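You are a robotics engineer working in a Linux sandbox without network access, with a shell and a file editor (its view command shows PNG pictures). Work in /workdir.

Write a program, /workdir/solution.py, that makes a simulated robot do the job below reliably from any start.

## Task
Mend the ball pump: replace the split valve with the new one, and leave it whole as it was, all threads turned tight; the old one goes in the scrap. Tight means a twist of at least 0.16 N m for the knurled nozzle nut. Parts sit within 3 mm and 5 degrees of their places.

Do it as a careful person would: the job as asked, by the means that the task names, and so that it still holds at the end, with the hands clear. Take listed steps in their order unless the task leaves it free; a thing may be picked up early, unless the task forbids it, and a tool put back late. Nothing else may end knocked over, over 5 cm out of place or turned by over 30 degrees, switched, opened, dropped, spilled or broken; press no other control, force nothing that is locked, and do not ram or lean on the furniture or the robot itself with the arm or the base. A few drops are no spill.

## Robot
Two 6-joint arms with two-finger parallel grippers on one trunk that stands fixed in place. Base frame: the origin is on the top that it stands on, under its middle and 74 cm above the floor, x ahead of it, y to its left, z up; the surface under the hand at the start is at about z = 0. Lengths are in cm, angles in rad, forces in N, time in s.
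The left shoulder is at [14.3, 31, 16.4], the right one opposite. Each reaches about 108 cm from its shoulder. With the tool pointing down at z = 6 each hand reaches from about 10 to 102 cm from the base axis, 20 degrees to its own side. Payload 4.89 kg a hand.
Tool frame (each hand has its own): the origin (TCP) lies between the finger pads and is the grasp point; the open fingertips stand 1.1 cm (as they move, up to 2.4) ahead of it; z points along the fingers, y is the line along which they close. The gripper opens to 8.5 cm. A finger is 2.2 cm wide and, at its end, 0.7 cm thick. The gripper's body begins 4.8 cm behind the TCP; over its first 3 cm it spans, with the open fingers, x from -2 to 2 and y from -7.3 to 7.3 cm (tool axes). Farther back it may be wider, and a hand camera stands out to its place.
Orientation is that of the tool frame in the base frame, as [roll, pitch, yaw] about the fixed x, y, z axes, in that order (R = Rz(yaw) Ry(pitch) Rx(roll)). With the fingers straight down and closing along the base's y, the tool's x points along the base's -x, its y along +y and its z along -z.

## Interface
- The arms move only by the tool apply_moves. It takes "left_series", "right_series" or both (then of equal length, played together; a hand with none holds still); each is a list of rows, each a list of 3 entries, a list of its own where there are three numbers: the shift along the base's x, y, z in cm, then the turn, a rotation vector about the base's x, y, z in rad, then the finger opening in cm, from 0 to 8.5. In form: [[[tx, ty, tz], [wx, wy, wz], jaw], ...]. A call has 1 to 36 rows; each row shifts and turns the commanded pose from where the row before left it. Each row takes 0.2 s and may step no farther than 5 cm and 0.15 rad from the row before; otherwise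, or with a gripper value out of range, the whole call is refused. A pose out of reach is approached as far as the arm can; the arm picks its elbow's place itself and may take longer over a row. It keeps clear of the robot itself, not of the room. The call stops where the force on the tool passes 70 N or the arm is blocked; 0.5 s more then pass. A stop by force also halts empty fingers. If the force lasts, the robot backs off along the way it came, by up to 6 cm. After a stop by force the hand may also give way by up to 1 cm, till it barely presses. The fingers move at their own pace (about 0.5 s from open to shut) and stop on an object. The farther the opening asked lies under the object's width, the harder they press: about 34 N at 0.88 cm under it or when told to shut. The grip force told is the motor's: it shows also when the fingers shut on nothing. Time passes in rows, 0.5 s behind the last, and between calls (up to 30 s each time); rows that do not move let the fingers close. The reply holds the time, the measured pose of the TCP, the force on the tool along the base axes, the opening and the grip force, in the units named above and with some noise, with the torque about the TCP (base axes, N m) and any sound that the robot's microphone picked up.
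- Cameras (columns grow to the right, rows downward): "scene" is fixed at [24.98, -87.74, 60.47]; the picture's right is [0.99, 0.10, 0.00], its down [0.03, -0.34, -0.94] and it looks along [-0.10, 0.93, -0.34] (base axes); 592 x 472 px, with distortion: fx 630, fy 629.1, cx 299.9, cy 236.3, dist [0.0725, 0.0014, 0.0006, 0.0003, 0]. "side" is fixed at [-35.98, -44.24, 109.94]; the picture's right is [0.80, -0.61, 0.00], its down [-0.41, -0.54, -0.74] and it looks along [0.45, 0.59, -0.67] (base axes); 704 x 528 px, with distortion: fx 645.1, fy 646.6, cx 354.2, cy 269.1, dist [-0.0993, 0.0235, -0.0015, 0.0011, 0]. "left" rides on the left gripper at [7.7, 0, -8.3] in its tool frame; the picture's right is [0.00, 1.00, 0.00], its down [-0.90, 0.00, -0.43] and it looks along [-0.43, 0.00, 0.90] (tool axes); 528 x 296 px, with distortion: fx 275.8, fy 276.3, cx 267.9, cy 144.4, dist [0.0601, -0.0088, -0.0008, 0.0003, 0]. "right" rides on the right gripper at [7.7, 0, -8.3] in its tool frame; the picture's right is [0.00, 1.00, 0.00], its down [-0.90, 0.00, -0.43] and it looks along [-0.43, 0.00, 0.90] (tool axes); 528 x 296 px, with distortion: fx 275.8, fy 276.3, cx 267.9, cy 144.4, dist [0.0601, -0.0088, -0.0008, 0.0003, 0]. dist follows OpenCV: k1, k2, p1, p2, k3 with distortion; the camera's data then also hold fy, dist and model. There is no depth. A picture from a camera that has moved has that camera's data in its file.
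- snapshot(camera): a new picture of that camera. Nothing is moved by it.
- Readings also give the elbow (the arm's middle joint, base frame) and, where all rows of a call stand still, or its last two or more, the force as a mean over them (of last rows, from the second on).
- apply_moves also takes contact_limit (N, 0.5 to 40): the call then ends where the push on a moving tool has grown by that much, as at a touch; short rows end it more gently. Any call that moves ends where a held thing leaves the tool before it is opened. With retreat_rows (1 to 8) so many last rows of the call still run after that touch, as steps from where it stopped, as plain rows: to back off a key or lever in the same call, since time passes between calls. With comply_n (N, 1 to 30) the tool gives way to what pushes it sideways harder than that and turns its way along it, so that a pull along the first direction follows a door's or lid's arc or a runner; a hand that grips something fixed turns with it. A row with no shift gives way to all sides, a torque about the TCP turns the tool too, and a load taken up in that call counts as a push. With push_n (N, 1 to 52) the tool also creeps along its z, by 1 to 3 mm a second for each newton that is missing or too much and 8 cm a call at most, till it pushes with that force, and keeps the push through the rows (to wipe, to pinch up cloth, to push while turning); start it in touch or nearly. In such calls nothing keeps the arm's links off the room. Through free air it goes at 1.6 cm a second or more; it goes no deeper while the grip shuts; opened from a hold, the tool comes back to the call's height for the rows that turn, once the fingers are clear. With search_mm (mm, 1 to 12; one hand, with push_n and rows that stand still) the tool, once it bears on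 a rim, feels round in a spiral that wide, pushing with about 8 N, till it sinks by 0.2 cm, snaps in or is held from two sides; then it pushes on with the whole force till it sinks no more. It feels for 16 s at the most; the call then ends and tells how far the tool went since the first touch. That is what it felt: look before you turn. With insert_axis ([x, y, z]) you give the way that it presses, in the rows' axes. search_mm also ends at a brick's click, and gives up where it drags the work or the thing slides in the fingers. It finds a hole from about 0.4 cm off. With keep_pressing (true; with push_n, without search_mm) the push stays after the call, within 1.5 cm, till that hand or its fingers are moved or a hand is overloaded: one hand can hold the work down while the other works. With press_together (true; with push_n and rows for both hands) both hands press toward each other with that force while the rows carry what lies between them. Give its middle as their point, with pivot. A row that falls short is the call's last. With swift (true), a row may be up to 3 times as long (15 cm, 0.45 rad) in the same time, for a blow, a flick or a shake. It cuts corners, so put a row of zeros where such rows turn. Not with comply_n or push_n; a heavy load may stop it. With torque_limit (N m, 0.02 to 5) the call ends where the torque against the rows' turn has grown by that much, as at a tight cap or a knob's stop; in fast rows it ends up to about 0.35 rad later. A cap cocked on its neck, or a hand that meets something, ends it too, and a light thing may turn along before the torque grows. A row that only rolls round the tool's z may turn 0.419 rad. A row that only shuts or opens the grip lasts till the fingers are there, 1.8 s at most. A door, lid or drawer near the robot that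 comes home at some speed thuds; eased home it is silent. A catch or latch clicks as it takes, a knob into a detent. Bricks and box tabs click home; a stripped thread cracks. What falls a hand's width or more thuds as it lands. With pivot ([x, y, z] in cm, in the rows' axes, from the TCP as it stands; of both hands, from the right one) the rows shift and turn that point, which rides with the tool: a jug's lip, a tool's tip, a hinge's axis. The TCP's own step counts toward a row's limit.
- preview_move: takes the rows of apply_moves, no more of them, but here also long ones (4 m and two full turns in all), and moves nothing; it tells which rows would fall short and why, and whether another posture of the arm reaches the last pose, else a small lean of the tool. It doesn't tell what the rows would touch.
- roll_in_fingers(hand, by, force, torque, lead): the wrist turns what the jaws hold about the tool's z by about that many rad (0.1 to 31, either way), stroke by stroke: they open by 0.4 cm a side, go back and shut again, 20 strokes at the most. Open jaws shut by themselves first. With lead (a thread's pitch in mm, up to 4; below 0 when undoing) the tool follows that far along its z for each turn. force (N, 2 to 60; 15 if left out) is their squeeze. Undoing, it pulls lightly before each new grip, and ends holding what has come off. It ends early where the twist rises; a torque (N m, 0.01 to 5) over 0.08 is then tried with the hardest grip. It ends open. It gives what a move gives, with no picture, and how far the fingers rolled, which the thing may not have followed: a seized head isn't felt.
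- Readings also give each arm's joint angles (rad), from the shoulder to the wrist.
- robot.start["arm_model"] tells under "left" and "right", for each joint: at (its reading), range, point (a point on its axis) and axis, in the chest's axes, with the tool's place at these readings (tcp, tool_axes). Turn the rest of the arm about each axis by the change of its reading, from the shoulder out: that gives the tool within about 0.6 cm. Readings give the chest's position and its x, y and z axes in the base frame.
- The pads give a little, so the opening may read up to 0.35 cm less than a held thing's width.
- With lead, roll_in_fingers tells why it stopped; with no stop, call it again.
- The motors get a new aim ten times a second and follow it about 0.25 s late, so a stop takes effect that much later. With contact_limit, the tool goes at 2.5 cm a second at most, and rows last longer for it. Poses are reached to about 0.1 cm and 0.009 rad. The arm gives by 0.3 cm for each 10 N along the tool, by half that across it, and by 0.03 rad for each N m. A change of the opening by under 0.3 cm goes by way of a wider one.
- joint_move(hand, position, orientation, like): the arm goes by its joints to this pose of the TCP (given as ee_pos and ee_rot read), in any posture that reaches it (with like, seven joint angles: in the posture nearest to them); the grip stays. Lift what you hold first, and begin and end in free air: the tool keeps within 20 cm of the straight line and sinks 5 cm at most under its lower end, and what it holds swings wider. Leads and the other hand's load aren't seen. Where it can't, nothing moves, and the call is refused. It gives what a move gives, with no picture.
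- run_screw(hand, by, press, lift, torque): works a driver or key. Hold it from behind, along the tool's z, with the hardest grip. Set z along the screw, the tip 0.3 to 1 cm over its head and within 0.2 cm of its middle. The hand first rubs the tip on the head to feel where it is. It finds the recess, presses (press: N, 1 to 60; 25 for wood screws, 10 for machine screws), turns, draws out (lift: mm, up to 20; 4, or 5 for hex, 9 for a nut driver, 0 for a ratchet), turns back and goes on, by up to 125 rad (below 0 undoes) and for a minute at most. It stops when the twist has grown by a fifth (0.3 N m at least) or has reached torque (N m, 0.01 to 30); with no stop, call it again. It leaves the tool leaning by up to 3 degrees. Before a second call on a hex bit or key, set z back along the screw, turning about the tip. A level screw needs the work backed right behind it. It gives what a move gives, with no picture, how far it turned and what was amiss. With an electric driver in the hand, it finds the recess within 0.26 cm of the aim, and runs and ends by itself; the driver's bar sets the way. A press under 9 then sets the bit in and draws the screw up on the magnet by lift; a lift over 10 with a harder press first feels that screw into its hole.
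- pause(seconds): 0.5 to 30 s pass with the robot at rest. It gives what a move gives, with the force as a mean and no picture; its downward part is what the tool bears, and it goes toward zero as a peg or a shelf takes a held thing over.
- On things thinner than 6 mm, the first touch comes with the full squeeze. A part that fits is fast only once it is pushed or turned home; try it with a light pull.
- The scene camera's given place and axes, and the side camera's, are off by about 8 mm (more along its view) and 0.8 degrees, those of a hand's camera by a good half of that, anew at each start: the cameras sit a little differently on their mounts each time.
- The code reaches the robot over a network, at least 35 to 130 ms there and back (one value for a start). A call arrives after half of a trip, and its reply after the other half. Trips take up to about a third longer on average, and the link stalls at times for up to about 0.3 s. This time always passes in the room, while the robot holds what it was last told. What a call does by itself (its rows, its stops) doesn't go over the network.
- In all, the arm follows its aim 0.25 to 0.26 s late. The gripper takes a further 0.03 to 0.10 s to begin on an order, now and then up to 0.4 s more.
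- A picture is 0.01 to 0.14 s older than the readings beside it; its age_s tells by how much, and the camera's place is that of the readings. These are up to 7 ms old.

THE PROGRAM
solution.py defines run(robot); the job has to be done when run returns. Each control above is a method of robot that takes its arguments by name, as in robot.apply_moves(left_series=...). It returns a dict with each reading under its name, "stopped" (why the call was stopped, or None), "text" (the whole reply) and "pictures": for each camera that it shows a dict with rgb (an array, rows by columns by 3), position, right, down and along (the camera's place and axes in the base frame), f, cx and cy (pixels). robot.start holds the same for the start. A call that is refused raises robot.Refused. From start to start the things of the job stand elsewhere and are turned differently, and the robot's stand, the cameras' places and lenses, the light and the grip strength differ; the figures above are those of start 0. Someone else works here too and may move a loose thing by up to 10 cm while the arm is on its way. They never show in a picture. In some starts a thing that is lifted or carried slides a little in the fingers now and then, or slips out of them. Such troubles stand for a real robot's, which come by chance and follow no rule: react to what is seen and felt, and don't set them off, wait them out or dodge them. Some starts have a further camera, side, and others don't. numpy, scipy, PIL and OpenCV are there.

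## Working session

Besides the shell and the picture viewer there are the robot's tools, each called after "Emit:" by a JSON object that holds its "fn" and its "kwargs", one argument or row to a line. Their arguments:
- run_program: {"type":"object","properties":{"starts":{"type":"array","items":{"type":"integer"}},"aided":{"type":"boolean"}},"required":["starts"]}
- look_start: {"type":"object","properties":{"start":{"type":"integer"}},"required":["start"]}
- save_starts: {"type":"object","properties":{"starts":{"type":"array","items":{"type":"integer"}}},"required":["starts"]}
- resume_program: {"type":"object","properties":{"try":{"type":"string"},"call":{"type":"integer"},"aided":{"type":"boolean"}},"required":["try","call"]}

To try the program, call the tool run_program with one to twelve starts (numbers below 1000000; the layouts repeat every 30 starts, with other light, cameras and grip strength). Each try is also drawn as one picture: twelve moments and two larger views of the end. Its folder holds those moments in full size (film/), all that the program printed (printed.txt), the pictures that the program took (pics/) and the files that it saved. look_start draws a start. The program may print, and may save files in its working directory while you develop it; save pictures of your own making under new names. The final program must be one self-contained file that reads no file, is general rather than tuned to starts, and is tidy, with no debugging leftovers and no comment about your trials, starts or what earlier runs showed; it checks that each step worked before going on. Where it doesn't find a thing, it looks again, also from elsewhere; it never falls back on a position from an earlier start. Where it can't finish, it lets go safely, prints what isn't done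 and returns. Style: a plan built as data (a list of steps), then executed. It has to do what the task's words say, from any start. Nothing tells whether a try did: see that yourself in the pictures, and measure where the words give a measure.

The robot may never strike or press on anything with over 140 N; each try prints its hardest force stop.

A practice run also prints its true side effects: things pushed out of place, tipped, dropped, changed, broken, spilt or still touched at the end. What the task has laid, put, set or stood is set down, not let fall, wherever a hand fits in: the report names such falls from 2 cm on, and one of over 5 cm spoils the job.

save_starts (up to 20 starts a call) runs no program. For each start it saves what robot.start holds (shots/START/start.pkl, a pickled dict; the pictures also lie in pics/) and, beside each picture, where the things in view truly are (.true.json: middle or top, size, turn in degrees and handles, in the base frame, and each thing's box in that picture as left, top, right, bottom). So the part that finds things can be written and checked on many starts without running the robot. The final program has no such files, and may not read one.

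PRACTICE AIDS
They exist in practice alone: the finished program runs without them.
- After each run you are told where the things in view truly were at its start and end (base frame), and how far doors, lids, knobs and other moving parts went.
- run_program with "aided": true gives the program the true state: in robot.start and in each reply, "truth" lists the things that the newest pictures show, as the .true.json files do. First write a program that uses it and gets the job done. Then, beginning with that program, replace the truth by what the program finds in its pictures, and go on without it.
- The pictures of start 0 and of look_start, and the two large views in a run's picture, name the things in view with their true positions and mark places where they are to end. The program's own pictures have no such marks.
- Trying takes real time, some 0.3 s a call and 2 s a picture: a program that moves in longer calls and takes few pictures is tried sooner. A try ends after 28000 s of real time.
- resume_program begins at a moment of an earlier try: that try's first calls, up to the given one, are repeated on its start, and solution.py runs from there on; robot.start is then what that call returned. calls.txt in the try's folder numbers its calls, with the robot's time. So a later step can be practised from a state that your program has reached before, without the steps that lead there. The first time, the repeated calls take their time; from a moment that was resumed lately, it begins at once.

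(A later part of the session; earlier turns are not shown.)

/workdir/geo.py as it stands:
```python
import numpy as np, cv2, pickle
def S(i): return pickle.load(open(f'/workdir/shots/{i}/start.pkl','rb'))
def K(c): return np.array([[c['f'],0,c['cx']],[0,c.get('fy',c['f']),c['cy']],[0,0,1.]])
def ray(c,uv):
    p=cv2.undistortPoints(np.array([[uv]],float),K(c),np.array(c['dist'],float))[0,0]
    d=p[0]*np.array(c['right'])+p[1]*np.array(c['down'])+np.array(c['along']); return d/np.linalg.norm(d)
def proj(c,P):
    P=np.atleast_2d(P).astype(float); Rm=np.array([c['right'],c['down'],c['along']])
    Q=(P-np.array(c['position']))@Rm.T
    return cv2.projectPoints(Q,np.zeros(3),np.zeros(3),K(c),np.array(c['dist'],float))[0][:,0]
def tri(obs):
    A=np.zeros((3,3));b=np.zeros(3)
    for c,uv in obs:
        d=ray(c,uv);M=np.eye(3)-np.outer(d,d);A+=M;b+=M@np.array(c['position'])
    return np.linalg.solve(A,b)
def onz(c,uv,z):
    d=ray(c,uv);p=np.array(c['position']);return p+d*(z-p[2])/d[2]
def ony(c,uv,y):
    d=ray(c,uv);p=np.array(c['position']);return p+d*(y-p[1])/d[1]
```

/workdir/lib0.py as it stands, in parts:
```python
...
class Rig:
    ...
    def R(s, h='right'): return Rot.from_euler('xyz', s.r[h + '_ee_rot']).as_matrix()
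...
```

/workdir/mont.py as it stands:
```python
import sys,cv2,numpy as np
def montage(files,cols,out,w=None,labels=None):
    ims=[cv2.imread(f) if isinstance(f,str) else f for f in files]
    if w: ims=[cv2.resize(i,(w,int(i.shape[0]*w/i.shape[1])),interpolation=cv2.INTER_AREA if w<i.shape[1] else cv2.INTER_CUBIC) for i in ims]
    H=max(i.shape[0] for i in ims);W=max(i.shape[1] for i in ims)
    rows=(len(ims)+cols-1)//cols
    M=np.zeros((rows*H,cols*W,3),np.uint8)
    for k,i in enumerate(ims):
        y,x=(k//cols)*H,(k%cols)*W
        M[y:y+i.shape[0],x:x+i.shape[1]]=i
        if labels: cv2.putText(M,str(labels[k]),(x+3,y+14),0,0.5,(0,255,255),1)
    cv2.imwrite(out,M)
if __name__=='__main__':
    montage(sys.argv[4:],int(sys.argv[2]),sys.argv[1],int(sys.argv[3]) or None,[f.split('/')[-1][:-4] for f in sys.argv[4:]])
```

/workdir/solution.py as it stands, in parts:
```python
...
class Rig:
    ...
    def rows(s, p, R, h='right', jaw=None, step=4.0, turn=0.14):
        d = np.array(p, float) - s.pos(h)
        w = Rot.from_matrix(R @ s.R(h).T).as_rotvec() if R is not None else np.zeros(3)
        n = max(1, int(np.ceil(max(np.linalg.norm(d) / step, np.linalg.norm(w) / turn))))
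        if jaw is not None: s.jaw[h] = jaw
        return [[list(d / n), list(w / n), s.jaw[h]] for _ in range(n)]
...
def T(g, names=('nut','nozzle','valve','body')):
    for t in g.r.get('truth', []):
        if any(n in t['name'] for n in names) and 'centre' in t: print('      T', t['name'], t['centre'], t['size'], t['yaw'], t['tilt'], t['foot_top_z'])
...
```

Emit:
{"fn": "resume_program", "kwargs": {
  "try": "runs/009_start0",
  "call": 175,
  "aided": true
}}

```text
start 0: the program ran to its end; ended at 466 s after 23 calls; force stops 0; side effects: pump nut is still touched; picture: runs/010_start0/film.png
truly, at the start (base frame, cm): valve middle [3.9, 17.6, 1.2], turned 80.0 degrees; pump nozzle middle [17.0, 20.0, 17.3], turned -90.0 degrees; knurled nozzle nut middle [17.0, 20.0, 14.8], turned -90.0 degrees; scrap top [24.1, 37.3, 0.4], turned -75.0 degrees; leaflet middle [44.9, 20.0, 13.3], turned -89.0 degrees; pump body middle [17.0, 20.0, 7.9], turned -90.0 degrees
truly, at the end (base frame, cm): pump nozzle middle [16.9, 20.0, 17.3], turned -96.0 degrees; knurled nozzle nut middle [16.9, 20.0, 14.8], turned -79.0 degrees; split valve middle [24.1, 37.2, 1.6], turned -90.0 degrees; scrap top [24.1, 37.3, 0.4], turned -75.0 degrees; pump body middle [17.0, 20.0, 7.9], turned -90.0 degrees; scrap tray middle [24.1, 37.3, 1.4], turned -75.0 degrees; leaflet middle [44.9, 20.0, 13.3], turned -89.0 degrees
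7.0, 20.0, 7.9] [7.0, 3.6, 13.8] -90.0 0 [1.0, 14.8]
roll | t 442.6 p [16.91, 20.04, 16.77] rot [-3.124, -0.02, -1.557] F [0.6, 0.4, -0.3] T [0.01, 0.0, -0.02] w 5.0 g 0.1 stop 
['fingers rolled: 6.283', 'strokes: 4']
      T pump nozzle [17.0, 20.0, 17.3] [2.3, 2.3, 4.9] -96.0 0 [14.8, 19.7]
      T knurled nozzle nut [17.0, 20.0, 14.8] [3.2, 3.2, 1.8] -76.0 0 [13.9, 15.7]
      T pump body [17.0, 20.0, 7.9] [7.0, 3.6, 13.8] -90.0 0 [1.0, 14.8]
roll | t 454.4 p [16.95, 20.05, 16.8] rot [-3.126, -0.019, -1.697] F [0.1, -0.2, 0.0] T [0.01, 0.02, 0.0] w 5.0 g 0.0 stop the twist at the wrist rose to the torque asked for
['fingers rolled: 0.035', 'strokes: 2', 'stopped: the twist at the wrist rose to the torque asked for']
      T pump nozzle [17.0, 20.0, 17.3] [2.3, 2.3, 4.9] -95.0 0 [14.8, 19.7]
      T knurled nozzle nut [17.0, 20.0, 14.8] [3.2, 3.2, 1.8] -77.0 0 [13.9, 15.7]
      T pump body [17.0, 20.0, 7.9] [7.0, 3.6, 13.8] -90.0 0 [1.0, 14.8]
go [16.95 20.05 16.8 ] | t 455.4 p [16.95, 20.05, 16.8] rot [-3.126, -0.019, -1.697] F [0.2, -0.1, -0.9] T [-0.02, 0.04, 0.01] w 4.52 g 0.0 stop 
still | t 457.0 p [16.96, 20.05, 16.81] rot [-3.126, -0.019, -1.698] F [0.7, 1.6, -0.4] T [0.02, 0.0, -0.02] w 3.36 g 33.3 stop 
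twist | t 458.1 p [16.96, 20.05, 16.81] rot [-3.128, -0.019, -1.714] F [-0.2, -1.0, 0.1] T [0.0, 0.0, 0.02] w 3.36 g 33.4 stop 
twist | t 459.3 p [16.96, 20.06, 16.79] rot [-3.128, -0.02, -1.728] F [0.5, 0.2, -0.1] T [0.0, 0.04, 0.31] w 3.36 g 33.6 stop 
twist | t 460.5 p [16.96, 20.06, 16.79] rot [-3.128, -0.019, -1.746] F [0.0, -0.7, 0.2] T [0.01, 0.0, 0.3] w 3.36 g 33.8 stop 
twist | t 461.6 p [16.97, 20.06, 16.79] rot [-3.128, -0.019, -1.767] F [0.8, -1.1, 0.0] T [0.0, 0.03, 0.29] w 3.36 g 33.1 stop 
twist | t 462.8 p [16.97, 20.07, 16.79] rot [-3.129, -0.019, -1.784] F [-0.7, -0.8, -0.8] T [-0.01, 0.03, 0.31] w 3.28 g 33.0 stop 
twist | t 463.9 p [16.98, 20.07, 16.79] rot [-3.129, -0.021, -1.808] F [0.6, 0.4, -0.3] T [-0.01, 0.03, 0.21] w 3.28 g 32.8 stop 
twist | t 465.1 p [16.98, 20.07, 16.79] rot [-3.129, -0.021, -1.831] F [0.3, 0.9, -0.6] T [-0.02, 0.03, 0.16] w 3.28 g 32.9 stop 
twist | t 466.3 p [16.93, 20.07, 16.79] rot [-3.126, -0.019, -1.852] F [0.2, -0.2, 1.0] T [0.01, -0.04, 0.18] w 3.25 g 32.6 stop 
      T pump nozzle [16.9, 20.0, 17.3] [2.3, 2.3, 4.9] -96.0 0 [14.8, 19.7]
      T knurled nozzle nut [16.9, 20.0, 14.8] [3.2, 3.2, 1.8] -79.0 0 [13.9, 15.7]
      T pump body [17.0, 20.0, 7.9] [7.0, 3.6, 13.8] -90.0 0 [1.0, 14.8]
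```

```bash
cd /workdir; grep -v "T split" $(ls -d runs/* | tail -1)/printed.txt | head -50 | cut -c1-250
```

```text
search | t 353.6 p [17.04, 19.89, 17.07] rot [3.14, -0.004, -1.575] F [1.1, -0.4, 1.0] T [-0.04, 0.0, -0.01] w 3.31 g 26.7 stop stopped in row 5 (right hand): it sank and bears again, or is held fro
['the right tool went since the first touch: [0.04, -0.11, -1.59]', 'stopped in row 5 (right hand): it sank and bears again, or is held from two sides; the commanded pose is now the measured one']
      T pump nozzle [17.1, 20.0, 17.3] [2.3, 2.3, 4.9] -89.0 0 [14.8, 19.7]
      T knurled nozzle nut [17.0, 20.0, 15.3] [3.2, 3.2, 1.8] -78.0 0 [14.4, 16.2]
go [17.04 19.89 16.  ] | t 354.9 p [17.04, 19.89, 17.07] rot [3.14, -0.004, -1.575] F [0.4, -0.1, 0.6] T [-0.02, 0.01, -0.01] w 3.31 g 27.2 stop stopped in row 3 (right hand): the force on the tool changed by as muc
      T pump nozzle [17.1, 20.0, 17.3] [2.3, 2.3, 4.9] -89.0 0 [14.8, 19.7]
      T knurled nozzle nut [17.0, 20.0, 15.3] [3.2, 3.2, 1.8] -78.0 0 [14.4, 16.2]
roll | t 383.9 p [17.08, 19.91, 16.96] rot [-3.137, -0.01, -1.567] F [1.1, -0.5, -0.5] T [-0.03, -0.02, 0.0] w 5.0 g 0.0 stop 
['fingers rolled: 6.283', 'strokes: 4']
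      T pump nozzle [17.0, 20.0, 17.3] [2.3, 2.3, 4.9] -92.0 0 [14.8, 19.7]
      T knurled nozzle nut [17.0, 20.0, 15.1] [3.2, 3.2, 1.8] -78.0 0 [14.2, 16.0]
      T pump body [17.0, 20.0, 7.9] [7.0, 3.6, 13.8] -90.0 0 [1.0, 14.8]
roll | t 412.3 p [17.08, 20.04, 16.83] rot [-3.13, -0.016, -1.571] F [0.3, 0.1, 0.7] T [0.0, -0.01, -0.02] w 5.0 g 0.0 stop 
['fingers rolled: 6.283', 'strokes: 4']
      T pump nozzle [17.0, 20.0, 17.3] [2.3, 2.3, 4.9] -95.0 0 [14.8, 19.7]
      T knurled nozzle nut [17.0, 20.0, 15.0] [3.2, 3.2, 1.8] -78.0 0 [14.1, 15.9]
      T pump body [17.0, 20.0, 7.9] [7.0, 3.6, 13.8] -90.0 0 [1.0, 14.8]
roll | t 442.6 p [16.91, 20.04, 16.77] rot [-3.124, -0.02, -1.557] F [0.6, 0.4, -0.3] T [0.01, 0.0, -0.02] w 5.0 g 0.1 stop 
['fingers rolled: 6.283', 'strokes: 4']
      T pump nozzle [17.0, 20.0, 17.3] [2.3, 2.3, 4.9] -96.0 0 [14.8, 19.7]
      T knurled nozzle nut [17.0, 20.0, 14.8] [3.2, 3.2, 1.8] -76.0 0 [13.9, 15.7]
      T pump body [17.0, 20.0, 7.9] [7.0, 3.6, 13.8] -90.0 0 [1.0, 14.8]
roll | t 454.4 p [16.95, 20.05, 16.8] rot [-3.126, -0.019, -1.697] F [0.1, -0.2, 0.0] T [0.01, 0.02, 0.0] w 5.0 g 0.0 stop the twist at the wrist rose to the torque asked for
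['fingers rolled: 0.035', 'strokes: 2', 'stopped: the twist at the wrist rose to the torque asked for']
      T pump nozzle [17.0, 20.0, 17.3] [2.3, 2.3, 4.9] -95.0 0 [14.8, 19.7]
      T knurled nozzle nut [17.0, 20.0, 14.8] [3.2, 3.2, 1.8] -77.0 0 [13.9, 15.7]
      T pump body [17.0, 20.0, 7.9] [7.0, 3.6, 13.8] -90.0 0 [1.0, 14.8]
go [16.95 20.05 16.8 ] | t 455.4 p [16.95, 20.05, 16.8] rot [-3.126, -0.019, -1.697] F [0.2, -0.1, -0.9] T [-0.02, 0.04, 0.01] w 4.52 g 0.0 stop 
still | t 457.0 p [16.96, 20.05, 16.81] rot [-3.126, -0.019, -1.698] F [0.7, 1.6, -0.4] T [0.02, 0.0, -0.02] w 3.36 g 33.3 stop 
twist | t 458.1 p [16.96, 20.05, 16.81] rot [-3.128, -0.019, -1.714] F [-0.2, -1.0, 0.1] T [0.0, 0.0, 0.02] w 3.36 g 33.4 stop 
twist | t 459.3 p [16.96, 20.06, 16.79] rot [-3.128, -0.02, -1.728] F [0.5, 0.2, -0.1] T [0.0, 0.04, 0.31] w 3.36 g 33.6 stop 
twist | t 460.5 p [16.96, 20.06, 16.79] rot [-3.128, -0.019, -1.746] F [0.0, -0.7, 0.2] T [0.01, 0.0, 0.3] w 3.36 g 33.8 stop 
twist | t 461.6 p [16.97, 20.06, 16.79] rot [-3.128, -0.019, -1.767] F [0.8, -1.1, 0.0] T [0.0, 0.03, 0.29] w 3.36 g 33.1 stop 
twist | t 462.8 p [16.97, 20.07, 16.79] rot [-3.129, -0.019, -1.784] F [-0.7, -0.8, -0.8] T [-0.01, 0.03, 0.31] w 3.28 g 33.0 stop 
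twist | t 463.9 p [16.98, 20.07, 16.79] rot [-3.129, -0.021, -1.808] F [0.6, 0.4, -0.3] T [-0.01, 0.03, 0.21] w 3.28 g 32.8 stop 
twist | t 465.1 p [16.98, 20.07, 16.79] rot [-3.129, -0.021, -1.831] F [0.3, 0.9, -0.6] T [-0.02, 0.03, 0.16] w 3.28 g 32.9 stop 
twist | t 466.3 p [16.93, 20.07, 16.79] rot [-3.126, -0.019, -1.852] F [0.2, -0.2, 1.0] T [0.01, -0.04, 0.18] w 3.25 g 32.6 stop 
      T pump nozzle [16.9, 20.0, 17.3] [2.3, 2.3, 4.9] -96.0 0 [14.8, 19.7]
      T knurled nozzle nut [16.9, 20.0, 14.8] [3.2, 3.2, 1.8] -79.0 0 [13.9, 15.7]
      T pump body [17.0, 20.0, 7.9] [7.0, 3.6, 13.8] -90.0 0 [1.0, 14.8]
```

```bash
cd /workdir; cat > t.py <<'E'
from geo import *
from mont import montage
from scipy.spatial.transform import Rotation as Rot
ims=[]
for i,h,plane in [(3,'right','xz'),(17,'right','yz'),(9,'left','xz'),(14,'left','xz')]:
    s=S(i); c=s['pictures']['scene']; p=np.array(s[h+'_ee_pos']); R=Rot.from_euler('xyz',s[h+'_ee_rot']).as_matrix()
    k=18; u,v=np.meshgrid(np.arange(-12*k,13*k)/k,np.arange(-26*k,5*k)/k)
    Q=np.stack([u,0*u,v] if plane=='xz' else [0*u,u,v],-1).reshape(-1,3)@R.T+p
    uv=proj(c,Q).reshape(*u.shape,2).astype(np.float32)
    im=cv2.remap(np.ascontiguousarray(c['rgb'][:,:,::-1]),uv[...,0],uv[...,1],cv2.INTER_CUBIC); im=(255*(im/255.)**0.55).astype(np.uint8)
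    for a in range(-10,13,2):
        for b in range(-24,5,2): cv2.circle(im,((a+12)*k,(b+26)*k),3 if a==0 and b==0 else 1,(0,0,255) if a%10 and b%10 else (0,255,0),-1)
    ims.append(im); print(i,(np.array(c['position'])-p)@R)
montage(ims,4,'v/a.png')
E
python3 t.py
```

```text
3 [ 17.25863966 -52.91431455 -14.55155566]
17 [ 91.4101883  -24.98340407 -15.80480928]
9 [ -6.68182987 -98.14995367  -6.81817012]
14 [  23.86905581 -133.38850901   -4.4009476 ]
```

View /workdir/v/a.png

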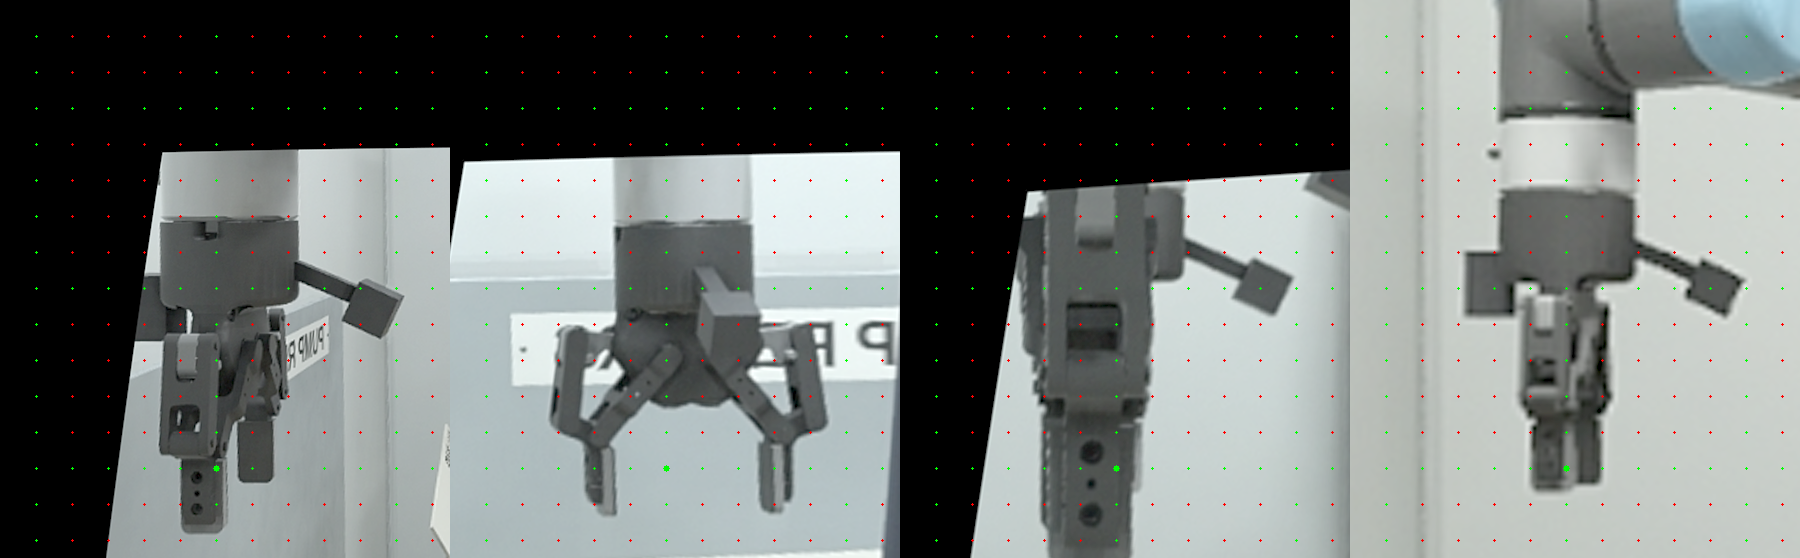

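```bash
mkdir -p /workdir/src; cd /workdir/src; cat > motion.py <<'E'
import cv2
import numpy as np
from scipy.optimize import least_squares, minimize
from scipy.spatial.transform import Rotation

UP = np.array([0.0, 0.0, 1.0])


class Trouble(Exception):
    """A step cannot be carried out."""


# ---------------------------------------------------------------- geometry

def unit(v):
    return np.asarray(v, float) / np.linalg.norm(v)


def turn(vector):
    return Rotation.from_rotvec(vector).as_matrix()


def turn_between(a, b):
    """Rotation vector that takes the orientation a to b."""
    return Rotation.from_matrix(b @ a.T).as_rotvec()


def level(angle):
    return np.array([np.cos(angle), np.sin(angle), 0.0])


def at_height(p, z):
    return np.array([p[0], p[1], z], float)


def apart(a, b):
    """Distance of two points as seen from above."""
    return float(np.hypot(a[0] - b[0], a[1] - b[1]))


def pointing_down(heading, lean=0.0):
    """Tool orientation whose camera faces `heading`, the fingers leant that way by `lean`."""
    return turn(heading * UP) @ turn([0, -lean, 0]) @ np.diag([-1.0, 1.0, -1.0])


class Block:
    """An obstacle: a box whose upright edges may be rounded, up to a cylinder."""

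    def __init__(self, centre, half, radius=0.0, axes=np.eye(3)):
        self.centre, self.half = np.array(centre, float), np.array(half, float)
        self.radius, self.axes = radius, axes

    def distance(self, points):
        q = np.abs((points - self.centre) @ self.axes) - self.half
        flat = np.hypot(np.maximum(q[:, 0], 0), np.maximum(q[:, 1], 0))
        flat += np.minimum(q[:, :2].max(axis=1), 0) - self.radius
        outside = np.hypot(np.maximum(flat, 0), np.maximum(q[:, 2], 0))
        return outside + np.minimum(np.maximum(flat, q[:, 2]), 0)


def column(p, radius, height):
    return Block(at_height(p, height / 2), [0, 0, height / 2], radius)


# ---------------------------------------------------------------- the robot's own build

RIGHT_FOOT, LEFT_FOOT = np.array([6.0, -42.0, 0.0]), np.array([6.0, 42.0, 0.0])
SHOULDER_HEIGHT, UPPER_ARM, FOREARM = 16.4, 42.5, 39.2
WRIST_ASIDE, WRIST_LINK, TOOL_LENGTH = 13.4, 10.0, 24.2
ROLL_LIMIT = 2.95
FINGERTIP = 2.38
WIDE_OPEN = 8.5
ROBOT_BLOCKS = [
    column(LEFT_FOOT, 7.6, 24),
    column([0, 0], 5.6, 8),
    Block([-2.5, 0, 9.5], [10, 3.3, 1.8]),
    Block([-8, 0, 42], [0, 0, 34], 2.6, turn([0, -0.23, 0])),
]


def wrist_axes(p, z):
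    """The right arm's sideways axis and its last link but one, for a tool at p along z."""
    reach = p - TOOL_LENGTH * z - RIGHT_FOOT
    pan = np.arctan2(reach[1], reach[0]) - np.arcsin(min(1, WRIST_ASIDE / np.hypot(*reach[:2])))
    aside = level(pan + np.pi / 2)
    return aside, unit(np.cross(z, aside))


def wrist_roll(p, R):
    link = wrist_axes(p, R[:, 2])[1]
    return np.arctan2(np.cross(R[:, 0], link) @ R[:, 2], -link @ R[:, 0])


def between(a, b, share):
    """The pose a share of the way from a to b that keeps the wrist's roll inside its range."""
    p = a[0] + share * (b[0] - a[0])
    z = unit(a[1][:, 2] + share * (b[1][:, 2] - a[1][:, 2]))
    roll = (1 - share) * wrist_roll(*a) + share * wrist_roll(*b)
    x = -turn(roll * z) @ wrist_axes(p, z)[1]
    return p, np.column_stack([x, np.cross(z, x), z])


def poses_along(a, b, step=4.0, swing=0.13):
    spin = abs(wrist_roll(*b) - wrist_roll(*a)) + np.linalg.norm(a[1][:, 2] - b[1][:, 2])
    count = max(1, int(np.linalg.norm(b[0] - a[0]) / step + 0.999))
    count = max(count, int(np.linalg.norm(turn_between(a[1], b[1])) / swing + 0.999))
    if spin > 2:
        count = max(count, int(spin / swing))
    while True:
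        poses = [a] + [between(a, b, i / count) for i in range(1, count)] + [b]
        if all(np.linalg.norm(turn_between(u[1], v[1])) < 0.145 for u, v in zip(poses, poses[1:])):
            return poses[1:]
        count += 1 + count // 8


def finger_balls(p, R, jaw):
    """Balls (x, y, z, radius) that fill the two pads."""
    tip = FINGERTIP - 1.3 * (jaw / WIDE_OPEN) ** 3
    balls = np.array([[x, side * (jaw / 2 + 0.4), tip - back, 0.5]
                      for side in (-1, 1) for x in (-0.65, 0.65) for back in (0.5, 1.5, 2.5)])
    return np.column_stack([balls[:, :3] @ R.T + p, balls[:, 3]])


def body_balls(p, R, jaw):
    """Balls (x, y, z, radius) that fill the right gripper behind its pads, the wrist and the forearm."""
    balls = [[0, 0, -7, 2.4], [8.2, 0, -9.8, 2.1], [5.3, 0, -11, 1.2], [-4.2, 0, -10.2, 2.2]]
    balls += [[0, 0, z, 4.0] for z in (-12, -15, -18, -21, -24, -27)]
    for side in (-1, 1):
        balls += [[0, side * (jaw / 2 + 1.3), -2.8, 1.9], [0, side * (jaw / 4 + 3.3), -5.2, 2.0],
                  [0, side * 4.6, -8, 2.1]]
    balls = np.array(balls, float)
    balls[:, :3] = balls[:, :3] @ R.T + p
    aside, link = wrist_axes(p, R[:, 2])
    outer = p - TOOL_LENGTH * R[:, 2] - WRIST_LINK * link
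    inner = outer - WRIST_ASIDE * aside
    span = inner - RIGHT_FOOT - SHOULDER_HEIGHT * UP
    length = np.linalg.norm(span)
    bend = np.arccos(np.clip((FOREARM ** 2 + length ** 2 - UPPER_ARM ** 2) / (2 * FOREARM * length), -1, 1))
    to_elbow = -turn(bend * aside) @ unit(span)
    links = [outer + k * link for k in (-2, 4)] + [inner + k * aside for k in (-1.5, 4, 9)]
    links += [inner + k * to_elbow for k in range(6, 36, 6)]
    return np.vstack([balls, np.column_stack([links, np.full(len(links), 4.6)])])


def gap(balls, blocks):
    return min([(b.distance(balls[:, :3]) - balls[:, 3]).min() for b in blocks], default=np.inf)


def tool_pose(model, joints):
    """The tool's pose in the chest's axes at these joint angles."""
    R, p = np.eye(3), np.zeros(3)
    for axis, point, change in zip(model['axis'], model['point'], np.subtract(joints, model['at'])):
        step = turn(change * np.array(axis))
        p, R = p + R @ (point - step @ point), R @ step
    return p + R @ model['tcp'], R @ np.transpose(model['tool_axes'])


def as_rows(poses, jaw):
    return [[(b[0] - a[0]).tolist(), turn_between(a[1], b[1]).tolist(), float(jaw)]
            for a, b in zip(poses, poses[1:])]


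class Hand:
    """One arm. It keeps track of the commanded pose, from which the rows count."""

    def __init__(self, robot, side):
        self.robot, self.side, self.reply = robot, side, robot.start
        self.aim = self.pose
        self.jaw = min(WIDE_OPEN, self.reading('width'))

    def reading(self, name):
        return np.array(self.reply[f'{self.side}_{name}'], float)

    @property
    def pose(self):
        return self.reading('ee_pos'), Rotation.from_euler('xyz', self.reading('ee_rot')).as_matrix()

    @property
    def stopped(self):
        return self.reply['stopped'] or ''

    def follow(self, poses, rest=1, **options):
        """Goes through the poses, then stands for `rest` rows. Tells whether it got there."""
        poses = [self.aim] + list(poses)
        poses += [poses[-1]] * rest
        for first in range(0, len(poses) - 1, 36):
            stretch = poses[first:first + 37]
            self.reply = self.robot.apply_moves(**{f'{self.side}_series': as_rows(stretch, self.jaw)}, **options)
            (p, R), (goal, facing) = self.pose, stretch[-1]
            miss = turn_between(facing, R)
            if self.stopped or np.linalg.norm(p - goal) > 0.45 or np.linalg.norm(miss) > 0.03:
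                self.aim = self.pose
                return False
            self.aim = goal + 0.3 * (p - goal), turn(0.3 * miss) @ facing
        return True

    def move(self, p, R=None, step=4.0, rest=1, **options):
        goal = np.array(p, float), self.aim[1] if R is None else R
        return self.follow(poses_along(self.aim, goal, step), rest, **options)

    def can_follow(self, poses):
        """Asks the robot whether the arm gets through these poses without meeting itself."""
        poses = [self.aim] + list(poses)
        if len(poses) > 37:
            poses = [poses[i] for i in np.linspace(0, len(poses) - 1, 37).round().astype(int)]
        reply = self.robot.preview_move(**{f'{self.side}_series': as_rows(poses, self.jaw)})
        return 'fall short' not in reply['text']

    def set_jaw(self, jaw):
        self.jaw = float(np.clip(jaw, 0, WIDE_OPEN))
        self.follow([], rest=3)

    def feel_in(self, push, width):
        """Presses down and feels round for the hole."""
        self.follow([], rest=5, push_n=push, search_mm=width)
        self.aim = self.pose

    def roll(self, **options):
        self.reply = self.robot.roll_in_fingers(hand=self.side, **options)
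        self.aim = self.pose

    def sweep_joints(self, postures):
        """Goes through the postures, each joint at an even pace."""
        model = self.robot.start['arm_model'][self.side]
        poses = [tool_pose(model, self.reading('joint angles'))]
        for a, b in zip([self.reading('joint angles')] + postures, postures):
            count = max(1, int(np.abs(np.subtract(b, a)).max() / 0.055 + 1))
            poses += [tool_pose(model, q) for q in np.linspace(a, b, count + 1)[1:]]
        shift, twist = self.aim[0] - poses[0][0], self.aim[1] @ poses[0][1].T
        return self.follow([(p + shift, twist @ R) for p, R in poses[1:]])
E
cat > collect.py <<'E'
import pickle, time
np.set_printoptions(precision=2, suppress=True, linewidth=200)
CAM=np.array([7.7,0,-8.3]); CAMAX=unit([-0.43,0,0.9])
def view_pose(target, dist, heading, lean):
    R=pointing_down(heading,lean); return np.array(target,float)-dist*(R@CAMAX)-R@CAM, R
SPEC={'nut':dict(name='knurled nozzle nut',w=3.25,h=1.8,tip=0.3,seat=13.9),'nozzle':dict(name='pump nozzle',w=1.9,h=4.9,tip=0.6,seat=14.8),
      'old':dict(name='split valve',w=1.4,h=2.4,tip=1.42,seat=13.6),'new':dict(name='valve',w=1.4,h=2.4,tip=1.42,seat=13.6)}
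class Job:
    def __init__(s,robot):
        s.robot=robot; s.L=Hand(robot,'left'); s.H=Hand(robot,'right'); s.T={}; s.log=[]; s.upd(robot.start); s.held=None
    def upd(s,r):
        s.now={t['name']:t for t in r.get('truth',[])}; s.T.update(s.now)
    def snap(s,tag):
        r=s.robot.snapshot(camera='right'); s.upd(r)
        s.log.append(dict(tag=tag,pic=r['pictures']['right'],truth=r.get('truth'),known=dict(s.T),pose=s.H.pose,jaw=float(s.H.reading('width')),held=s.held))
        if s.held:
            t=s.now.get(SPEC[s.held]['name'])
            if t: p,R=s.H.pose; print('   ',tag,'inhand',(np.array(t['centre'])-p)@R,'tilt',t['tilt'],'w',s.H.reading('width'),'t',s.H.reply['clock'])
            else: print('   ',tag,'not in view','w',s.H.reading('width'))
    def c(s,k): return np.array(s.T[SPEC[k]['name'] if k in SPEC else k]['centre'],float)
    def blocks(s,skip=None):
        B=list(ROBOT_BLOCKS)+[column(s.pump,2.5,13.6),Block(at_height(s.pump,1.5),[2.5,5,1.5])]
        if 'leaflet' in s.T:
            t=s.T['leaflet']; a=np.radians(t['yaw']+90); Rz=turn(a*UP); Rm=Rz@turn([0,0.49,0])
            B.append(Block(np.array(t['centre'])+Rz@[-2.6,0,0]+Rm@[5,0,0],[5,21,15],0,Rm))
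        for k in SPEC:
            if k!=skip and k!=s.held and SPEC[k]['name'] in s.T: c=s.c(k); B.append(column(c,SPEC[k]['w']/2,c[2]+SPEC[k]['h']/2))
        return B
    def room(s,p,R,jaw,skip=None):
        B=s.blocks(skip); return min(gap(body_balls(p,R,jaw),B),gap(finger_balls(p,R,jaw),B)+1)
    def go(s,p,R,**k):
        H=s.H; a=H.aim; b=(np.array(p,float),R)
        z=max(a[0][2],b[0][2])
        for h in [z,max(z,12),max(z,20),max(z,26),max(z,33)]:
            way=[a,(at_height(a[0],h),a[1]),(at_height(b[0],h),b[1]),b]
            mid=poses_along(way[1],way[2],2)
            if min(s.room(*q,H.jaw) for q in mid)>(1.2 if not s.held else 2.0): break
        P=[q for u,v in zip(way,way[1:]) if np.linalg.norm(u[0]-v[0])+np.abs(u[1]-v[1]).sum()>1e-3 for q in poses_along(u,v)]
        ok=H.follow(P,**k)
        if not ok: print('   go failed',b[0],H.pose[0],H.stopped)
        return ok
    def heading(s,p,jaw,skip=None,pref=np.pi/2):
        C=[]
        for lean in (0,0.2,-0.2,0.4,-0.4):
          for h in np.arange(-1.5,4.3,0.26):
            R=pointing_down(h,lean); q=p+FINGERTIP*(-UP-R[:,2])
            if abs(wrist_roll(q,R))>ROLL_LIMIT-0.1: continue
            r=min(s.room(q+z*UP,R,jaw,skip) for z in (0,3,6,9))
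            C.append((min(r,2.5)-0.1*abs(h-pref)-3*abs(lean),r,h,lean,q,R))
        C.sort(key=lambda c:-c[0])
        for c in C[:25]:
            way=[s.H.aim,(at_height(s.H.aim[0],30),s.H.aim[1]),(at_height(c[4],30),c[5]),(c[4],c[5])]
            if s.H.can_follow([q for u,v in zip(way,way[1:]) for q in poses_along(u,v)]):
                print('   heading %.2f lean %.1f room %.1f'%(c[2],c[3],c[1])); return c[4],c[5]
            print('   no',np.round(c[1:4],2))
        raise Trouble('no heading')
    def park(s):
        L=s.L; q=L.reading('joint angles')
        def post(pan,lift,elbow): return [pan,lift,0,elbow,lift+elbow,np.pi/2,q[6]]
        if q[0]<-1.2:
            L.follow([(at_height(L.aim[0],z),L.aim[1]) for z in np.linspace(L.aim[0][2],47,5)[1:]]); q=L.reading('joint angles')
            ok=L.sweep_joints([post(-1.9,q[1],q[3]),post(-2.88,-0.25,1.45)])
        else:
            pan=max(q[0],-0.4)
            ok=L.sweep_joints([post(pan,q[1],q[3]),post(pan,-0.3,0.85),post(2.6,-0.3,0.85),post(2.6,0.15,0.9)])
        print('park',ok,L.pose[0],L.stopped)
    def pick(s,k):
        S=SPEC[k]; H=s.H
        for n in range(4):
            c=s.c(k); t=s.T[S['name']]
            if t['tilt']>10: raise Trouble('lying '+k)
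            foot=t['foot_top_z'][0]; jaw=S['w']+2.4
            p,R=s.heading(at_height(c,foot+S['tip']+FINGERTIP),jaw,k); H.jaw=jaw
            s.go(p+9*UP,R); s.snap('hover '+k)
            if apart(c,s.c(k))>0.5: print('   moved',k,c,s.c(k)); continue
            H.move(p+3.5*UP,R); s.snap('near '+k)
            if apart(c,s.c(k))>0.5: print('   moved2',k,c,s.c(k)); continue
            H.move(p,R,step=0.5,contact_limit=8); s.snap('open '+k)
            H.set_jaw(S['w']-1.0); w=H.reading('width')
            if abs(w-S['w'])>0.3: print('   missed',w); H.set_jaw(jaw); H.move(p+12*UP); s.snap('missed'); continue
            s.held=k; s.inhand=((at_height(s.c(k),foot)-H.pose[0])@H.pose[1])*[1,0,1]; s.snap('gripped '+k); return
        raise Trouble('pick')
    def check(s,tag):
        s.snap(tag)
        if s.H.reading('width')<SPEC[s.held]['w']-0.4:
            k=s.held; s.held=None; print('LOST',k,s.H.stopped); s.H.jaw=8.5
            s.go(*view_pose([17,15,0],48,np.pi/2,-0.3)); s.snap('lost'); print(s.T[SPEC[k]['name']]); raise Trouble('lost')
    def put(s,spot):
        H=s.H; k=s.held
        p,R=s.heading(np.array(spot)+(SPEC[k]['tip']+FINGERTIP)*UP,SPEC[k]['w']+2)
        s.go(p+6*UP,R); s.check('above spot '+k); H.move(p+UP,R); H.move(p-0.6*UP,R,step=0.2,contact_limit=3); s.check('down '+k)
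        H.set_jaw(SPEC[k]['w']+2); s.held=None; H.move(p+9*UP,R); s.snap('put '+k)
    def spot(s):
        best=None
        for x in np.arange(12,30,2):
            for y in np.arange(-10,12,2):
                p=np.array([x,y,3.]); r=min(gap(np.array([[x,y,z,0] for z in (1,10)]),s.blocks()),9)-0.1*apart(p,[20,5])
                if best is None or r>best[0]: best=(r,at_height(p,0))
        return best[1]
    def inspect(s,tag):
        for h,lean in ((np.pi/2,0.45),(np.pi/2+1.2,0.2)):
            s.go(*view_pose(at_height(s.pump,15.5),19,h,lean)); s.snap('inspect '+tag)
    def lift(s,z):
        s.H.move(at_height(s.H.aim[0],z),step=0.6); s.check('lifted '+s.held)
    def fit(s,k):
        H=s.H; S=SPEC[k]; s.pick(k); H.move(H.aim[0]+5*UP); s.check('lifted '+k)
        R=turn((np.pi/2-np.arctan2(-H.aim[1][1,0],-H.aim[1][0,0]))*UP)@H.aim[1]
        p=at_height(s.pump,S['seat'])-R@s.inhand
        top={'new':14.8,'nozzle':16,'nut':19.7}[k]-S['seat']
        s.go(p+(top+3)*UP,R); s.check('over pump '+k)
        H.move(p+(top+0.5)*UP,R,step=1); s.check('at pump '+k)
        goal=0.5 if k=='nut' else 0
        for n in range(3):
            H.move(at_height(H.aim[0],p[2]-0.3),step=0.15,contact_limit=3); d=H.pose[0]-p; print('   descent',d,H.stopped[:60])
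            if d[2]<goal+0.2: break
            H.feel_in(6,4); d=H.pose[0]-p; print('   search',d,H.reply['clock'],H.stopped[:60])
            if d[2]<goal+0.2: break
        s.check('seated '+k)
        if k=='nut':
            H.roll(by=25,lead=1.6,force=30,torque=0.25); print('   roll',H.stopped,H.reply.get('fingers rolled'),H.pose[0]-p,H.reply['clock']); s.snap('tight')
        H.set_jaw(S['w']+2); s.held=None; H.move(at_height(H.aim[0],25),step=1); s.snap('left '+k); s.inspect(k)
    def all(s):
        H=s.H
        H.move(at_height(H.aim[0],42)); H.move([38,-2,42],pointing_down(1.9,-0.1)); s.snap('lookout')
        s.park(); s.pump=s.c('nut')
        for tgt,d,h,lean in (([16,20,0],50,0,-0.4),([20,20,8],32,0,0.1),([19,18,8],34,np.pi/2,0.2),([16,20,5],38,np.pi/2,-0.4),([16,20,8],33,np.pi,0.0)):
            s.go(*view_pose(tgt,d,h,lean)); s.snap('survey')
        s.inspect('start')
        s.pick('nut'); H.roll(by=-31,lead=-1.6,force=30); print('   roll',H.stopped,H.reply.get('fingers rolled'),H.pose[0],H.reply['clock'])
        H.jaw=2.25; s.check('undone'); s.lift(23.5); s.put(s.spot())
        s.inspect('no nut'); s.pick('nozzle'); s.lift(21); s.put(s.spot())
        s.inspect('no nozzle'); s.pick('old'); s.lift(20); s.put(s.T['scrap']['top'])
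        s.inspect('empty')
        for k in ('new','nozzle','nut'): s.fit(k)
def run(robot):
    j=Job(robot); t=time.time()
    try: j.all()
    except Trouble as e: print('TROUBLE',e)
    finally:
        pickle.dump(j.log,open('log.pkl','wb')); print('real',time.time()-t)
E
cat motion.py collect.py > ../solution.py
```

```text
(no output)
```

Emit:
{"fn": "run_program", "kwargs": {
  "starts": [8,3,4],
  "aided": true
}}

```text
start 8: the program ran to its end; ended at 187 s after 89 calls; force stops 2, the hardest at 70 N; side effects: pump body was pushed out of place; picture: runs/011_start8/film.png
truly, at the start (base frame, cm): valve middle [3.9, 9.1, 1.2], turned -79.0 degrees; pump nozzle middle [17.0, 20.0, 17.3], turned -90.0 degrees; knurled nozzle nut middle [17.0, 20.0, 14.8], turned -90.0 degrees; scrap top [21.5, 40.4, 0.4], turned -61.0 degrees; ream of paper middle [-5.0, 84.8, 38.3], turned 2.0 degrees; wiring chart middle [51.4, -45.0, 13.3], turned -90.0 degrees; insulating tape middle [53.0, -12.0, 1.0], turned -90.0 degrees
truly, at the end (base frame, cm): valve middle [3.9, 9.1, 1.2], turned -79.0 degrees; pump nozzle middle [20.2, 4.0, 16.3], turned 135.0 degrees; knurled nozzle nut middle [20.2, 4.0, 14.2], turned -87.0 degrees; scrap top [21.5, 40.4, 0.4], turned -61.0 degrees; pump body middle [20.2, 4.0, 6.9], turned 140.0 degrees; ream of paper middle [-5.0, 84.8, 38.3], turned 2.0 degrees; leaflet middle [44.2, 25.9, 13.3], turned -81.0 degrees; yellow lead middle [6.1, -25.5, 0.3]
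park True [-25.1   64.57  47.62] 
   go failed [16.   22.12 32.32] [16.34 21.08 32.33] 
   heading 1.62 lean 0.0 room 1.3
    gripped nut inhand [ 0.08 -0.03  1.77] tilt 1 w 3.25 t 47.0
   roll  -14.853 [16.97 19.97 17.07] 124.8
    undone inhand [0.05 0.01 1.87] tilt 0 w 4.84 t 124.8
    lifted nut inhand [0.11 0.03 2.06] tilt 0 w 3.22 t 127.9
   heading 1.62 lean 0.0 room 5.8
   go failed [20.    4.    8.68] [20.08  4.07 15.08] stopped in row 28 (right hand): the force on the tool passed its limit at 70 N (the readings are from after the stop); the commanded pose is now the measured one
    above spot nut inhand [ 0.07 -0.02  0.88] tilt 0 w 3.22 t 134.7
    down nut inhand [0.18 0.06 0.74] tilt 0 w 3.22 t 136.9
   go failed [17.   15.71 23.25] [16.85 15.23 21.08] 
   heading 1.62 lean 0.0 room 1.5
   missed 3.23
   heading 1.62 lean 0.0 room 1.5
   missed 3.22
   heading 1.62 lean 0.0 room 1.5
   missed 3.24
   heading 1.62 lean 0.0 room 1.5
   missed 3.22
TROUBLE pick
real 284.12014508247375

start 3: the program ran to its end; ended at 149 s after 46 calls; force stops 2, the hardest at 76 N; side effects: pump body tipped; pump body was pushed out of place; picture: runs/011_start3/film.png
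truly, at the start (base frame, cm): valve middle [9.6, 16.0, 1.2], turned -14.0 degrees; pump nozzle middle [17.0, 25.0, 17.3], turned -90.0 degrees; knurled nozzle nut middle [17.0, 25.0, 14.8], turned -90.0 degrees; scrap top [18.8, 39.6, 0.4], turned -86.0 degrees; wiring chart middle [51.4, -40.0, 13.3], turned -90.0 degrees; leaflet middle [39.9, 26.2, 13.3], turned -94.0 degrees; pump body middle [17.0, 25.0, 7.9], turned -90.0 degrees; scrap tray middle [18.8, 39.6, 1.4], turned -86.0 degrees; insulating tape middle [53.0, -7.0, 1.0], turned -90.0 degrees
truly, at the end (base frame, cm): valve middle [9.6, 16.0, 1.2], turned -14.0 degrees; pump nozzle middle [13.5, -0.2, 1.5], turned 112.0 degrees; knurled nozzle nut middle [15.5, 0.7, 1.8], turned -67.0 degrees; scrap top [18.8, 39.6, 0.4], turned -86.0 degrees; leaflet middle [40.0, 26.3, 13.3], turned -94.0 degrees; scrap tray middle [18.8, 39.6, 1.4], turned -86.0 degrees; pump body middle [22.2, 3.5, 1.8], turned 113.0 degrees
park True [-44.13  27.5   53.62] 
   heading 1.62 lean 0.0 room 1.3
    gripped nut inhand [ 0.05 -0.04  1.78] tilt 0 w 3.27 t 55.4
   roll  -14.853 [16.97 24.97 17.  ] 130.8
    undone inhand [ 0.05 -0.    1.8 ] tilt 0 w 4.85 t 130.8
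    lifted nut inhand [ 0.03 -0.05  2.08] tilt 0 w 3.27 t 133.8
   heading 1.62 lean 0.0 room 5.1
   go failed [20.    4.    8.68] [20.28  4.35 14.96] stopped in row 29 (right hand): the force on the tool passed its limit at 70 N (the readings are from after the stop); the commanded pose is now the measured one
    above spot nut inhand [ 0.15 -0.01  0.76] tilt 0 w 3.2 t 140.3
    down nut inhand [ 0.08 -0.02  0.76] tilt 0 w 3.2 t 142.3
   go failed [17.   20.71 23.25] [19.81  4.04 16.2 ] stopped in row 3 (right hand): the held thing left the tool; the commanded pose is now the measured one
TROUBLE lying nozzle
real 226.00113701820374

start 4: the program ran to its end; ended at 189 s after 90 calls; force stops 2, the hardest at 88 N; side effects: pump body was pushed out of place; picture: runs/011_start4/film.png
truly, at the start (base frame, cm): valve middle [17.4, 36.1, 1.2], turned 1.0 degrees; pump nozzle middle [17.0, 20.0, 17.3], turned -90.0 degrees; knurled nozzle nut middle [17.0, 20.0, 14.8], turned -90.0 degrees; scrap top [29.6, 27.4, 0.4], turned -78.0 degrees; leaflet middle [49.8, 24.3, 13.3], turned -94.0 degrees; insulating tape middle [53.0, -12.0, 1.0], turned -90.0 degrees
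truly, at the end (base frame, cm): valve middle [17.4, 36.1, 1.2], turned 1.0 degrees; pump nozzle middle [20.1, 3.7, 16.3], turned 137.0 degrees; knurled nozzle nut middle [20.1, 3.7, 14.2], turned -87.0 degrees; scrap top [29.6, 27.4, 0.4], turned -78.0 degrees; pump body middle [20.1, 3.7, 6.9], turned 140.0 degrees; scrap tray middle [29.6, 27.4, 1.4], turned -78.0 degrees; leaflet middle [49.8, 24.3, 13.3], turned -94.0 degrees
park True [-44.01  27.44  53.8 ] 
   heading 1.62 lean 0.0 room 1.3
    gripped nut inhand [-0.04  0.03  1.8 ] tilt 0 w 3.24 t 56.7
   roll  -14.853 [17.06 19.99 17.09] 132.6
    undone inhand [-0.02 -0.05  1.89] tilt 0 w 4.84 t 132.6
    lifted nut inhand [ 0.01 -0.05  2.11] tilt 0 w 3.22 t 135.6
   heading 1.62 lean 0.0 room 5.8
   go failed [20.    4.    8.68] [20.15  4.12 14.95] stopped in row 29 (right hand): the force on the tool passed its limit at 88 N (the readings are from after the stop); the commanded pose is now the measured one
    above spot nut inhand [ 0.12 -0.04  0.75] tilt 0 w 3.2 t 142.2
    down nut inhand [0.17 0.   0.75] tilt 1 w 3.2 t 144.2
   go failed [17.   15.71 23.25] [20.01  3.97 16.47] stopped in row 3 (right hand): the held thing left the tool; the commanded pose is now the measured one
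   heading 1.62 lean 0.0 room 1.5
   missed 3.2
   heading 1.62 lean 0.0 room 1.5
   missed 3.25
   heading 1.62 lean 0.0 room 1.5
   missed 3.21
   heading 1.62 lean 0.0 room 1.5
   missed 3.25
TROUBLE pick
real 287.8053252696991
```

```bash
cd /workdir; for d in $(ls -d runs/* | tail -3); do echo $d; cut -c1-130 $d/printed.txt | awk '/inhand/{n++; if($0 ~ /tilt [3-9]|tilt [0-9][0-9]/) print; next} {print}' | head -40; done
```

```text
runs/011_start3
park True [-44.13  27.5   53.62] 
   heading 1.62 lean 0.0 room 1.3
   roll  -14.853 [16.97 24.97 17.  ] 130.8
   heading 1.62 lean 0.0 room 5.1
   go failed [20.    4.    8.68] [20.28  4.35 14.96] stopped in row 29 (right hand): the force on the tool passed its limit at 70 
   go failed [17.   20.71 23.25] [19.81  4.04 16.2 ] stopped in row 3 (right hand): the held thing left the tool; the commanded po
TROUBLE lying nozzle
real 226.00113701820374
runs/011_start4
park True [-44.01  27.44  53.8 ] 
   heading 1.62 lean 0.0 room 1.3
   roll  -14.853 [17.06 19.99 17.09] 132.6
   heading 1.62 lean 0.0 room 5.8
   go failed [20.    4.    8.68] [20.15  4.12 14.95] stopped in row 29 (right hand): the force on the tool passed its limit at 88 
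   go failed [17.   15.71 23.25] [20.01  3.97 16.47] stopped in row 3 (right hand): the held thing left the tool; the commanded po
   heading 1.62 lean 0.0 room 1.5
   missed 3.2
   heading 1.62 lean 0.0 room 1.5
   missed 3.25
   heading 1.62 lean 0.0 room 1.5
   missed 3.21
   heading 1.62 lean 0.0 room 1.5
   missed 3.25
TROUBLE pick
real 287.8053252696991
runs/011_start8
park True [-25.1   64.57  47.62] 
   go failed [16.   22.12 32.32] [16.34 21.08 32.33] 
   heading 1.62 lean 0.0 room 1.3
   roll  -14.853 [16.97 19.97 17.07] 124.8
   heading 1.62 lean 0.0 room 5.8
   go failed [20.    4.    8.68] [20.08  4.07 15.08] stopped in row 28 (right hand): the force on the tool passed its limit at 70 
   go failed [17.   15.71 23.25] [16.85 15.23 21.08] 
   heading 1.62 lean 0.0 room 1.5
   missed 3.23
   heading 1.62 lean 0.0 room 1.5
   missed 3.22
   heading 1.62 lean 0.0 room 1.5
   missed 3.24
   heading 1.62 lean 0.0 room 1.5
   missed 3.22
TROUBLE pick
real 284.12014508247375
```

```bash
cd /workdir; python3 -c "
from geo import *
c=S(2)['pictures']['side'];k=704/600
print(onz(c,(103*k,168*k),35.7),onz(c,(58*k,180*k),35.7))
c=S(9)['pictures']['scene'];k=592/560
print(onz(c,((712-560)*k,89*k),35.7), ony(c,((712-560)*k,89*k),72))
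"
cd src; python3 - <<'E'
s=open('collect.py').read()
s=s.replace("post(-1.9,q[1],q[3]),post(-2.88,-0.25,1.45)","post(-1.9,q[1],q[3]),post(-2.88,0,1.25)")
s=s.replace("""        s.pick('nut'); H.roll(by=-31,lead=-1.6,force=30); print('   roll',H.stopped,H.reply.get('fingers rolled'),H.pose[0],H.reply['clock'])
""","""        s.pick('nut'); H.set_jaw(4.5)
        for n in range(8):
            H.roll(by=-6.28 if n%2==0 else -12,lead=-1.6,force=30); print('   roll',H.stopped,H.reply.get('fingers rolled'),H.reply.get('strokes'),H.pose[0],H.reply['clock'])
            if 'come off' in H.stopped: break
        else: raise Trouble('nut on')
""")
s=s.replace("""            H.roll(by=25,lead=1.6,force=30,torque=0.25); print('   roll',H.stopped,H.reply.get('fingers rolled'),H.pose[0]-p,H.reply['clock']); s.snap('tight')
""","""            for n in range(6):
                H.roll(by=12,lead=1.6,force=30,torque=0.25); print('   roll',H.stopped,H.reply.get('fingers rolled'),H.reply.get('strokes'),H.pose[0]-p,H.reply['clock'])
                if H.stopped: break
            s.snap('tight')
""")
s=s.replace("""        s.H.move(at_height(s.H.aim[0],z),step=0.6); s.check('lifted '+s.held)""","""        s.H.move(at_height(s.H.aim[0],z),step=0.6,rest=4); print('   F',s.H.reading('force')); s.check('lifted '+s.held)""")
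open('collect.py','w').write(s)
E
cat motion.py collect.py > ../solution.py
```

```text
[-46.35862685  73.56462905  35.7       ] [-62.18742429  72.17546238  35.7       ]
[-50.35034824  75.18968967  35.7       ] [-47.65503592  72.          35.89527663]
```

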